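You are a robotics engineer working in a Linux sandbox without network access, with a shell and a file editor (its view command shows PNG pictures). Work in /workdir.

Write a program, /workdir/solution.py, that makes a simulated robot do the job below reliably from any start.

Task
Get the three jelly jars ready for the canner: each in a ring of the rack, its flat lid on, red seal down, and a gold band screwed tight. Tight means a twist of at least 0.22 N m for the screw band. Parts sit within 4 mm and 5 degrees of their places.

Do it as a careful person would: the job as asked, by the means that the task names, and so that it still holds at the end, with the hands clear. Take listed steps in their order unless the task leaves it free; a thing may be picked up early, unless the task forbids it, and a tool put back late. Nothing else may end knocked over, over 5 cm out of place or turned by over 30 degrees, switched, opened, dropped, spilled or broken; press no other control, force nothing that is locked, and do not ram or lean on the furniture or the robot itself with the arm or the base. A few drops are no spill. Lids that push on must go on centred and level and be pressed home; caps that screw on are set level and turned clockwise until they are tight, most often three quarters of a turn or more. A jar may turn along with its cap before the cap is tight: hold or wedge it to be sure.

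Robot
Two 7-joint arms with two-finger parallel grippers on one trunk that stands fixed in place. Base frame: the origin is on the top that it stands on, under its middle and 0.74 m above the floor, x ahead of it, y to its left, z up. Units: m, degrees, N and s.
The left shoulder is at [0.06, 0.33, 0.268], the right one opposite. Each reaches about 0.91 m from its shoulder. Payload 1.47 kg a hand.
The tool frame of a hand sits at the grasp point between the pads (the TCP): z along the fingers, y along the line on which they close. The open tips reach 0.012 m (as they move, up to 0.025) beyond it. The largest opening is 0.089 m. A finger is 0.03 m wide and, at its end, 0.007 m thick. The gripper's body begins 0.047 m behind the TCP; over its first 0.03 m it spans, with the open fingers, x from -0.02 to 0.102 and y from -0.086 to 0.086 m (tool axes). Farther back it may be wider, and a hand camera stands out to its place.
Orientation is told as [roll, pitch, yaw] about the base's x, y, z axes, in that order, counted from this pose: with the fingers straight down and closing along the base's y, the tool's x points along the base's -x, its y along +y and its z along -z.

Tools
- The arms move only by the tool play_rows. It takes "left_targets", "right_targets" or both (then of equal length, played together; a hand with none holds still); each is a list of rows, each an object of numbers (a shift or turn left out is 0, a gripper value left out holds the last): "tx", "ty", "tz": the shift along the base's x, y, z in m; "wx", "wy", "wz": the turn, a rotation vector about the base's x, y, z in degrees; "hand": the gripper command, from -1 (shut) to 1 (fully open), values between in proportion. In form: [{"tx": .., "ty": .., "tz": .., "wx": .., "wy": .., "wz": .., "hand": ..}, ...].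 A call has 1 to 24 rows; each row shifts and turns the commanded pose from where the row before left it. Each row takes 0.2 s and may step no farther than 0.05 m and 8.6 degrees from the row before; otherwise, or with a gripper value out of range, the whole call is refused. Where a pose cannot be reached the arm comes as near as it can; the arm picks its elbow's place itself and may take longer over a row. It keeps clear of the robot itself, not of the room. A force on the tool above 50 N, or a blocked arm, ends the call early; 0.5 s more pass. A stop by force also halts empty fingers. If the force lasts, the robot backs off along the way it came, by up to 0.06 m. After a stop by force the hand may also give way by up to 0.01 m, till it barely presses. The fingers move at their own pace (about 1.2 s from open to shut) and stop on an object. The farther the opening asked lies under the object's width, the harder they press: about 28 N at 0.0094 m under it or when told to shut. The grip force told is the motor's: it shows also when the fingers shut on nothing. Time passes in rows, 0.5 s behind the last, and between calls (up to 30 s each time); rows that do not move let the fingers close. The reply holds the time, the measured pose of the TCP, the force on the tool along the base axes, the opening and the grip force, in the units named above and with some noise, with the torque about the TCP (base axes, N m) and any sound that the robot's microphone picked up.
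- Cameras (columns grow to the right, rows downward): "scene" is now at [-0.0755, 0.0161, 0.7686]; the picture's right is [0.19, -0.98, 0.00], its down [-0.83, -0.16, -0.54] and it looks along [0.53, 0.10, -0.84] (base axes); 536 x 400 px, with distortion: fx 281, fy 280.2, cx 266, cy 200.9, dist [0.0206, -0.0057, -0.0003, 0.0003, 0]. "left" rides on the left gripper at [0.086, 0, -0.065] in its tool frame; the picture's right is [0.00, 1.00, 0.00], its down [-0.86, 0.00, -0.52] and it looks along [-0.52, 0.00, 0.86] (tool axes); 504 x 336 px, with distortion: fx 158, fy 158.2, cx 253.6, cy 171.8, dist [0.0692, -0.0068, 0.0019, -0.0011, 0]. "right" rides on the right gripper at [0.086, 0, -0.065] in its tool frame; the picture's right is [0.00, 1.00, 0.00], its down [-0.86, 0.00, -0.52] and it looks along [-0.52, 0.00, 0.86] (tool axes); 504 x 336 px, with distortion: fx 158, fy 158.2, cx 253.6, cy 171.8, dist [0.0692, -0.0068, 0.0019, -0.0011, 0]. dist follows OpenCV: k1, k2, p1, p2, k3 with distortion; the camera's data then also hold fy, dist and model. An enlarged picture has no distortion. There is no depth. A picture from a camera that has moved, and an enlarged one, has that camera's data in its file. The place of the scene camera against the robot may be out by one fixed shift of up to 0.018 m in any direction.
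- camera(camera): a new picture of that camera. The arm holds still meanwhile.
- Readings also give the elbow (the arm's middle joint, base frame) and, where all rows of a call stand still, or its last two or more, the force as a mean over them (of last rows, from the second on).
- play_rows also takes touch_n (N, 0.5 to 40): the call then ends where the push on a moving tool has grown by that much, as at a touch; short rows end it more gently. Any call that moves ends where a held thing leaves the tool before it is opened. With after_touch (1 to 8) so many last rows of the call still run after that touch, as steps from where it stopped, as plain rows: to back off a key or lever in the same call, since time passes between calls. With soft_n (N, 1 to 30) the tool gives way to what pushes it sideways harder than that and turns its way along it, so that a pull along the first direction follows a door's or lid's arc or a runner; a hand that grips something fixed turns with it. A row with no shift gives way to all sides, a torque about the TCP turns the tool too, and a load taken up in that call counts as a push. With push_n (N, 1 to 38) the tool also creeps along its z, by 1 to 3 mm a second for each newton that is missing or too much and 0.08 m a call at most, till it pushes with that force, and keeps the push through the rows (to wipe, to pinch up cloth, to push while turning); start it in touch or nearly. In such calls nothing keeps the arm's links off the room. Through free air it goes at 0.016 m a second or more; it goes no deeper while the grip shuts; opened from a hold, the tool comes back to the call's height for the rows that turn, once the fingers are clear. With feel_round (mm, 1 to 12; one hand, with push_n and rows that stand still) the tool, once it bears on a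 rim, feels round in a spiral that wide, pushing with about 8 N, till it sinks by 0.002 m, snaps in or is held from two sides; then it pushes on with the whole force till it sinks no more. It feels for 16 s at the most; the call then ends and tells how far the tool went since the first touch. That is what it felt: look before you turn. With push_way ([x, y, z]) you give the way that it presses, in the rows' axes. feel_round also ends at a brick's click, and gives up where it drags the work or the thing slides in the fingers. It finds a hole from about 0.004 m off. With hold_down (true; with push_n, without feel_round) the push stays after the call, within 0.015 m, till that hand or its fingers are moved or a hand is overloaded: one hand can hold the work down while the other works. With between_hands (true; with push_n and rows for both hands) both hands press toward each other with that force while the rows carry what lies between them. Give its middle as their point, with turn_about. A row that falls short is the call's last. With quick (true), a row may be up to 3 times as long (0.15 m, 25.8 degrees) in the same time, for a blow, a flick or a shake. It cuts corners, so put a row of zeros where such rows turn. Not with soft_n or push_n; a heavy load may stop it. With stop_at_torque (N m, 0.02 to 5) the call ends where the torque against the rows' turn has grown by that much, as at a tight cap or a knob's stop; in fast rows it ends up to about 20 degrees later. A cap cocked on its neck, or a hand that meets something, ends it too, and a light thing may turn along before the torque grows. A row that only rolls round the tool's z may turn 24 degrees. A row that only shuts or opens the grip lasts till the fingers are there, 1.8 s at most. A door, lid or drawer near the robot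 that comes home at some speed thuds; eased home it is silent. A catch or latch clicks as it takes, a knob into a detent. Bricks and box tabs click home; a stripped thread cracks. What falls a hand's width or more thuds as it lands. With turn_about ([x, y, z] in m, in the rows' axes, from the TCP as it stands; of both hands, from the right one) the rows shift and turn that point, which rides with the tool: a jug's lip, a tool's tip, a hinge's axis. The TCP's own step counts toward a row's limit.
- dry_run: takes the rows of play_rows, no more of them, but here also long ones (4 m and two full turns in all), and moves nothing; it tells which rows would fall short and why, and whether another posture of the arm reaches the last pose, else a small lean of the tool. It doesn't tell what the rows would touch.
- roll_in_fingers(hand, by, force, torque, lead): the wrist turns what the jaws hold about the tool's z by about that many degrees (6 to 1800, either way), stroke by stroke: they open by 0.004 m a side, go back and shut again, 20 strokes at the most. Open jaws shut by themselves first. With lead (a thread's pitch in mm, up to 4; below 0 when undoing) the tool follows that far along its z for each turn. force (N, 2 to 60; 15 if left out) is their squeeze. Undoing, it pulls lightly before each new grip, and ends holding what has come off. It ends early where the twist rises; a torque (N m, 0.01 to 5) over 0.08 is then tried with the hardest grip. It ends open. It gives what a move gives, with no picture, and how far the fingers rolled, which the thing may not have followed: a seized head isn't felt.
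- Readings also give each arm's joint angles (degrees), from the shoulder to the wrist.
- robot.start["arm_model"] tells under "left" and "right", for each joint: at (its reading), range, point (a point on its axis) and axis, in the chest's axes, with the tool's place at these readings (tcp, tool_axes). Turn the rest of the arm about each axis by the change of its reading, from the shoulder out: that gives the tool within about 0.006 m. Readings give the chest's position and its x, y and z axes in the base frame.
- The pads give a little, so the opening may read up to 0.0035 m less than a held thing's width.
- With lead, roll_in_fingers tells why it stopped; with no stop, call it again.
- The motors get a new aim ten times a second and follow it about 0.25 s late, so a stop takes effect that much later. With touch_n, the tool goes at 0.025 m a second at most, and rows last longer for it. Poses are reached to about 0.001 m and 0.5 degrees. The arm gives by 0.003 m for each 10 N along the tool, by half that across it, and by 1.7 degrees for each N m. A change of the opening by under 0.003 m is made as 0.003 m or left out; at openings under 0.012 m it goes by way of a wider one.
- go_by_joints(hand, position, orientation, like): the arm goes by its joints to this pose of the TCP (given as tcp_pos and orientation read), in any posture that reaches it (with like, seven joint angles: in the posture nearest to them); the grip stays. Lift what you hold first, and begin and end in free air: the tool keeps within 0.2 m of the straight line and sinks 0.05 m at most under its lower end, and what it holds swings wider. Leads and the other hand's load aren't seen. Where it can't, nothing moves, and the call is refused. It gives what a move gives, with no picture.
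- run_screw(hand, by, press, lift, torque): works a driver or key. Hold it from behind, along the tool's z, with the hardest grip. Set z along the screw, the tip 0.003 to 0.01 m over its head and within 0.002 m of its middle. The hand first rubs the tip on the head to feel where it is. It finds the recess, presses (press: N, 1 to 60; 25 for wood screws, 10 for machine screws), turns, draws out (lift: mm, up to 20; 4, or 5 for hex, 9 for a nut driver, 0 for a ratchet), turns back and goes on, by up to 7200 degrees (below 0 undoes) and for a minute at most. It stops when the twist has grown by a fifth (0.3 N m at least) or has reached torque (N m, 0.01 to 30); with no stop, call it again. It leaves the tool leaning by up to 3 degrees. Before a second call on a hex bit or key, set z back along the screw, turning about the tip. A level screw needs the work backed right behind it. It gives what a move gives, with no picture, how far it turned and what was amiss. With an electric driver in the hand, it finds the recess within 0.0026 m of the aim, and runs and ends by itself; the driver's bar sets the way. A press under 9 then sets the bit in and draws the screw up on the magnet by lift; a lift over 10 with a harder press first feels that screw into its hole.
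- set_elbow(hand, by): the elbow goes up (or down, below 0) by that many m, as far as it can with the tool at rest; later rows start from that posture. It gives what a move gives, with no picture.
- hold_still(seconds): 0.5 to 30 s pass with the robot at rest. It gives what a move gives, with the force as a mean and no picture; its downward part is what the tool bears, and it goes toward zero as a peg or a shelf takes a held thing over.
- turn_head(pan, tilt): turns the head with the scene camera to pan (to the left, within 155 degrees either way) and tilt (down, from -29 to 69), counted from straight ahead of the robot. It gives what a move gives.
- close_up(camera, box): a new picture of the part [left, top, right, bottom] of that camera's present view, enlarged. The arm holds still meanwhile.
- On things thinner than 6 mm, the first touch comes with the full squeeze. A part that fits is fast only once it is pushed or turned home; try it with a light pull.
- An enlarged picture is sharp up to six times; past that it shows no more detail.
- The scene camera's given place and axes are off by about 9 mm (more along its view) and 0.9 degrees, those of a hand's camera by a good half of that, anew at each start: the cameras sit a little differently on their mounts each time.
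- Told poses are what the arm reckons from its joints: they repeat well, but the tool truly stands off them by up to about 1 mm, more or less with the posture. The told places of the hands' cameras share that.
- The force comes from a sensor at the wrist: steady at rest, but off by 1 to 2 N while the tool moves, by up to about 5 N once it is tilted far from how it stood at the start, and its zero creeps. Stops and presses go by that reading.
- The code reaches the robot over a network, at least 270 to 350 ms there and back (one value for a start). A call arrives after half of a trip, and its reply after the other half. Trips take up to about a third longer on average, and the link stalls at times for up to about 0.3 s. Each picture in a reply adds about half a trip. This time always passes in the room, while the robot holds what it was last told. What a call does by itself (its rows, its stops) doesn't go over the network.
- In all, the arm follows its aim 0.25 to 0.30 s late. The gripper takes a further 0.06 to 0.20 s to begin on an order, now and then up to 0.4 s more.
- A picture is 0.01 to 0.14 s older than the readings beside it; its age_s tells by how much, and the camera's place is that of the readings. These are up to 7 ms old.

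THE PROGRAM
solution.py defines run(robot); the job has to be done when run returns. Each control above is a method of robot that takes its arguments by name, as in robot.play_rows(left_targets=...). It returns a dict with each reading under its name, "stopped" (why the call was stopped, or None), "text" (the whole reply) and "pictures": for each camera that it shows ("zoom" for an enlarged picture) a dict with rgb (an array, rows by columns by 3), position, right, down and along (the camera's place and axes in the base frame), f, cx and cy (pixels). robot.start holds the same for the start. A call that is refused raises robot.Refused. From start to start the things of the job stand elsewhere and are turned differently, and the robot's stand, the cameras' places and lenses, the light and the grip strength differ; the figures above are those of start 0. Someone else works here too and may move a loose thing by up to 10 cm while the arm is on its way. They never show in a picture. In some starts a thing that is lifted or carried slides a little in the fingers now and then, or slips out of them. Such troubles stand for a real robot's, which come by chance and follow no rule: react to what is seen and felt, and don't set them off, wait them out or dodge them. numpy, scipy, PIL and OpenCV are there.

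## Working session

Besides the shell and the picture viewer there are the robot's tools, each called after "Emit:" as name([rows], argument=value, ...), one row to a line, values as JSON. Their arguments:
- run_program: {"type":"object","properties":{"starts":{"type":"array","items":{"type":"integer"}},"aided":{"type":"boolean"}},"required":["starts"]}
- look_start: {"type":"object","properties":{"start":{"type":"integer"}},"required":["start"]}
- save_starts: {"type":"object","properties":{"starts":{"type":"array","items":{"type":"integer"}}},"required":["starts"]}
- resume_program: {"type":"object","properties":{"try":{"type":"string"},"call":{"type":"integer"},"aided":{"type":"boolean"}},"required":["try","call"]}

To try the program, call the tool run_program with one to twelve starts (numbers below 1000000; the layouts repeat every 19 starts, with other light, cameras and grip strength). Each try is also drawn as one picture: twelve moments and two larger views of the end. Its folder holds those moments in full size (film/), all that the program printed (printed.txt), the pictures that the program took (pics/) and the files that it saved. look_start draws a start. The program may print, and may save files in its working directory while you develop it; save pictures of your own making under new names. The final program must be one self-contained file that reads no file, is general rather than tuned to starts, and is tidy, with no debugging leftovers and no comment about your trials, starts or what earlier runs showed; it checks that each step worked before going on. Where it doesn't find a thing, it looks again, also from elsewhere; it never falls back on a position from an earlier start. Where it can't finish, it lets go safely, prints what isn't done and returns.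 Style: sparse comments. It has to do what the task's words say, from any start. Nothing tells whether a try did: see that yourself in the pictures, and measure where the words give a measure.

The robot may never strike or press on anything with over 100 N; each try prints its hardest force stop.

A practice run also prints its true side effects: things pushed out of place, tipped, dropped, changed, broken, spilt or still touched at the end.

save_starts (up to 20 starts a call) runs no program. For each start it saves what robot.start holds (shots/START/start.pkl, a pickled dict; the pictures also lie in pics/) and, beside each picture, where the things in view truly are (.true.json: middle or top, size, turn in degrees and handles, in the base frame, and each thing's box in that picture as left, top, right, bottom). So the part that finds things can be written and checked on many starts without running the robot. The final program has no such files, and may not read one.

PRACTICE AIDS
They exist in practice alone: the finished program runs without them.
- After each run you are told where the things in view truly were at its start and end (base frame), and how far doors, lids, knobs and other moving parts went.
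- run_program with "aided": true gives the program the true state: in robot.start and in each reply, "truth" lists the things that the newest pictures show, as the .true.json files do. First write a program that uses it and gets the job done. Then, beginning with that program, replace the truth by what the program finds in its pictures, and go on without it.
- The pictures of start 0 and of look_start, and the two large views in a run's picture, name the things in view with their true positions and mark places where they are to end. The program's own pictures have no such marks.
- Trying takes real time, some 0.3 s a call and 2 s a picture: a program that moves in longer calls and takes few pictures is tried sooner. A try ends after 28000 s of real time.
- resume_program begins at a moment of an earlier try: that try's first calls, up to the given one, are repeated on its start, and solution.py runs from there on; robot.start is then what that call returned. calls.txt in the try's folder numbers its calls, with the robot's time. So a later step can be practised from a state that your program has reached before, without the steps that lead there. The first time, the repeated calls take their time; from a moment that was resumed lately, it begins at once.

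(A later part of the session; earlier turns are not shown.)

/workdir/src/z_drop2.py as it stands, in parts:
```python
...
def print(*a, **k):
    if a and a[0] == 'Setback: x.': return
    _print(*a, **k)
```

View /workdir/pics/final_tops.png

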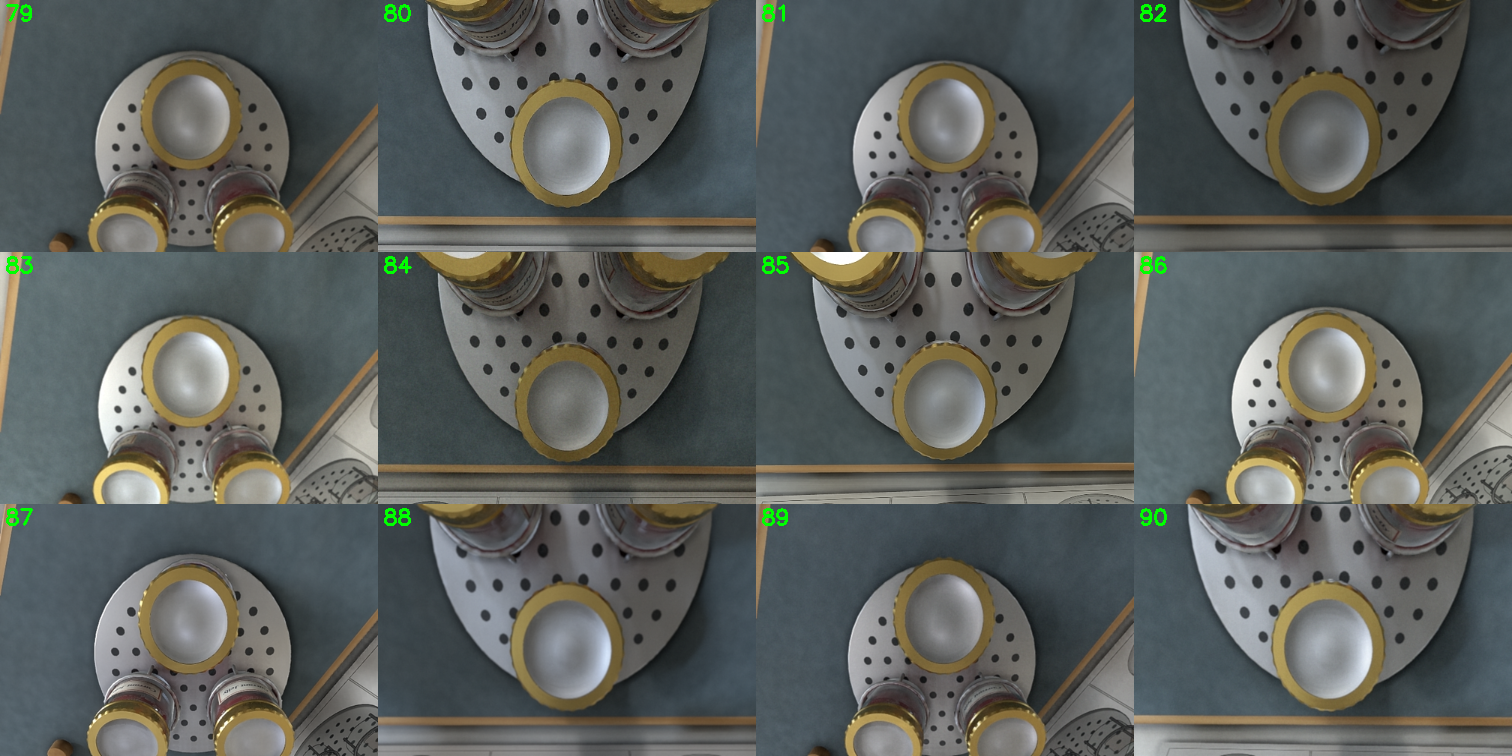

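```bash
cd /workdir; ls runs/045_start86/pics | head -6; python3 - <<'P'
import glob,cv2,numpy as np,os
ims=[]
for r in ('runs/045_start82','runs/045_start86'):
    calls=[l.split() for l in open(r+'/calls.txt')]
    names=[c[3] for c in calls]
    f=sorted(glob.glob(r+'/pics/*.png'), key=lambda p:int(p.split('/')[-1].split('_')[0]))
    f=[p for p in f if 'zoom' in p]; idx=[i for i,n in enumerate(names) if n=='close_up']
    print(r,len(f),len(idx))
    for k,i in enumerate(idx):
        if i>30 and names[i-1]=='go_by_joints' and names[i+1:i+5]==['go_by_joints']+['close_up']*3 or (i>30 and names[i-1]=='go_by_joints' and names[i+1]=='go_by_joints' and names[i+2]!='play_rows'):
            print(i+1,calls[i][1],f[k]); im=cv2.resize(cv2.imread(f[k]),(504,336)); cv2.putText(im,f'{r[-2:]} {i+1}',(5,20),0,0.7,(0,255,0),2); ims.append(im)
cv2.imwrite('pics/a.png',np.hstack(ims[:3]))
P
```

```text
000_left.json
000_left.png
000_right.json
000_right.png
000_scene.json
000_scene.png
runs/045_start82 137 137
318 636.9 runs/045_start82/pics/364_zoom.png
runs/045_start86 145 145
190 366.7 runs/045_start86/pics/228_zoom.png
199 385.3 runs/045_start86/pics/238_zoom.png
202 392.1 runs/045_start86/pics/241_zoom.png
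205 400.3 runs/045_start86/pics/244_zoom.png
208 408.8 runs/045_start86/pics/248_zoom.png
211 416.0 runs/045_start86/pics/251_zoom.png
214 423.3 runs/045_start86/pics/254_zoom.png
217 429.1 runs/045_start86/pics/257_zoom.png
220 436.8 runs/045_start86/pics/261_zoom.png
348 701.8 runs/045_start86/pics/397_zoom.png
```

View /workdir/pics/a.png

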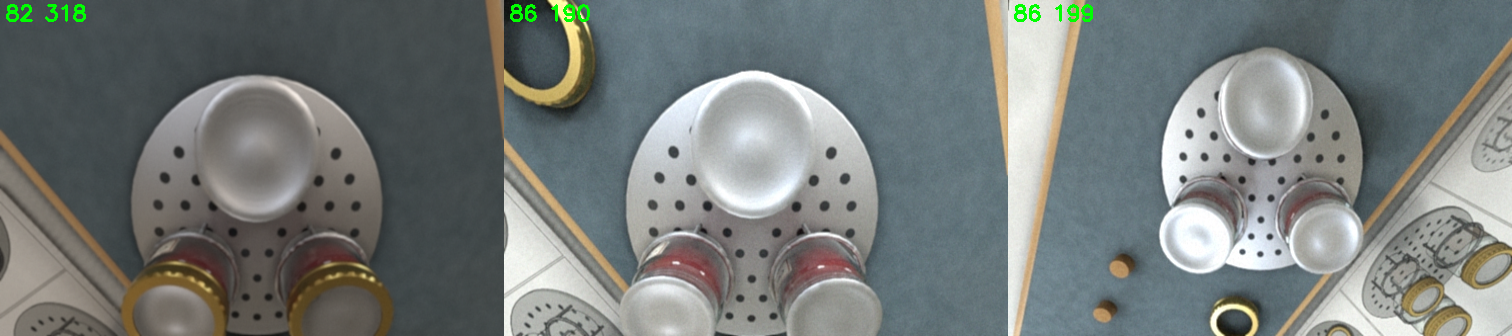

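```bash
cd /workdir; md5sum solution.py runs/045_start90/solution.py; tail -12 solution.py
```

```text
5f02be1d66c27708618900e86f2f43eb  solution.py
5f02be1d66c27708618900e86f2f43eb  runs/045_start90/solution.py
                yield f'ring {seat.number + 1} still needs: {lacking}'
            elif not seat.tight:
                yield f'the band in ring {seat.number + 1} may not be tight'


def run(robot):
    job = Job(robot)
    job.work()
    if undone := '; '.join(job.left_to_do()):
        print(f'Not done: {undone}.')
    else:
        print('All three jars are in the rack with their lids on and their bands tight.')
```

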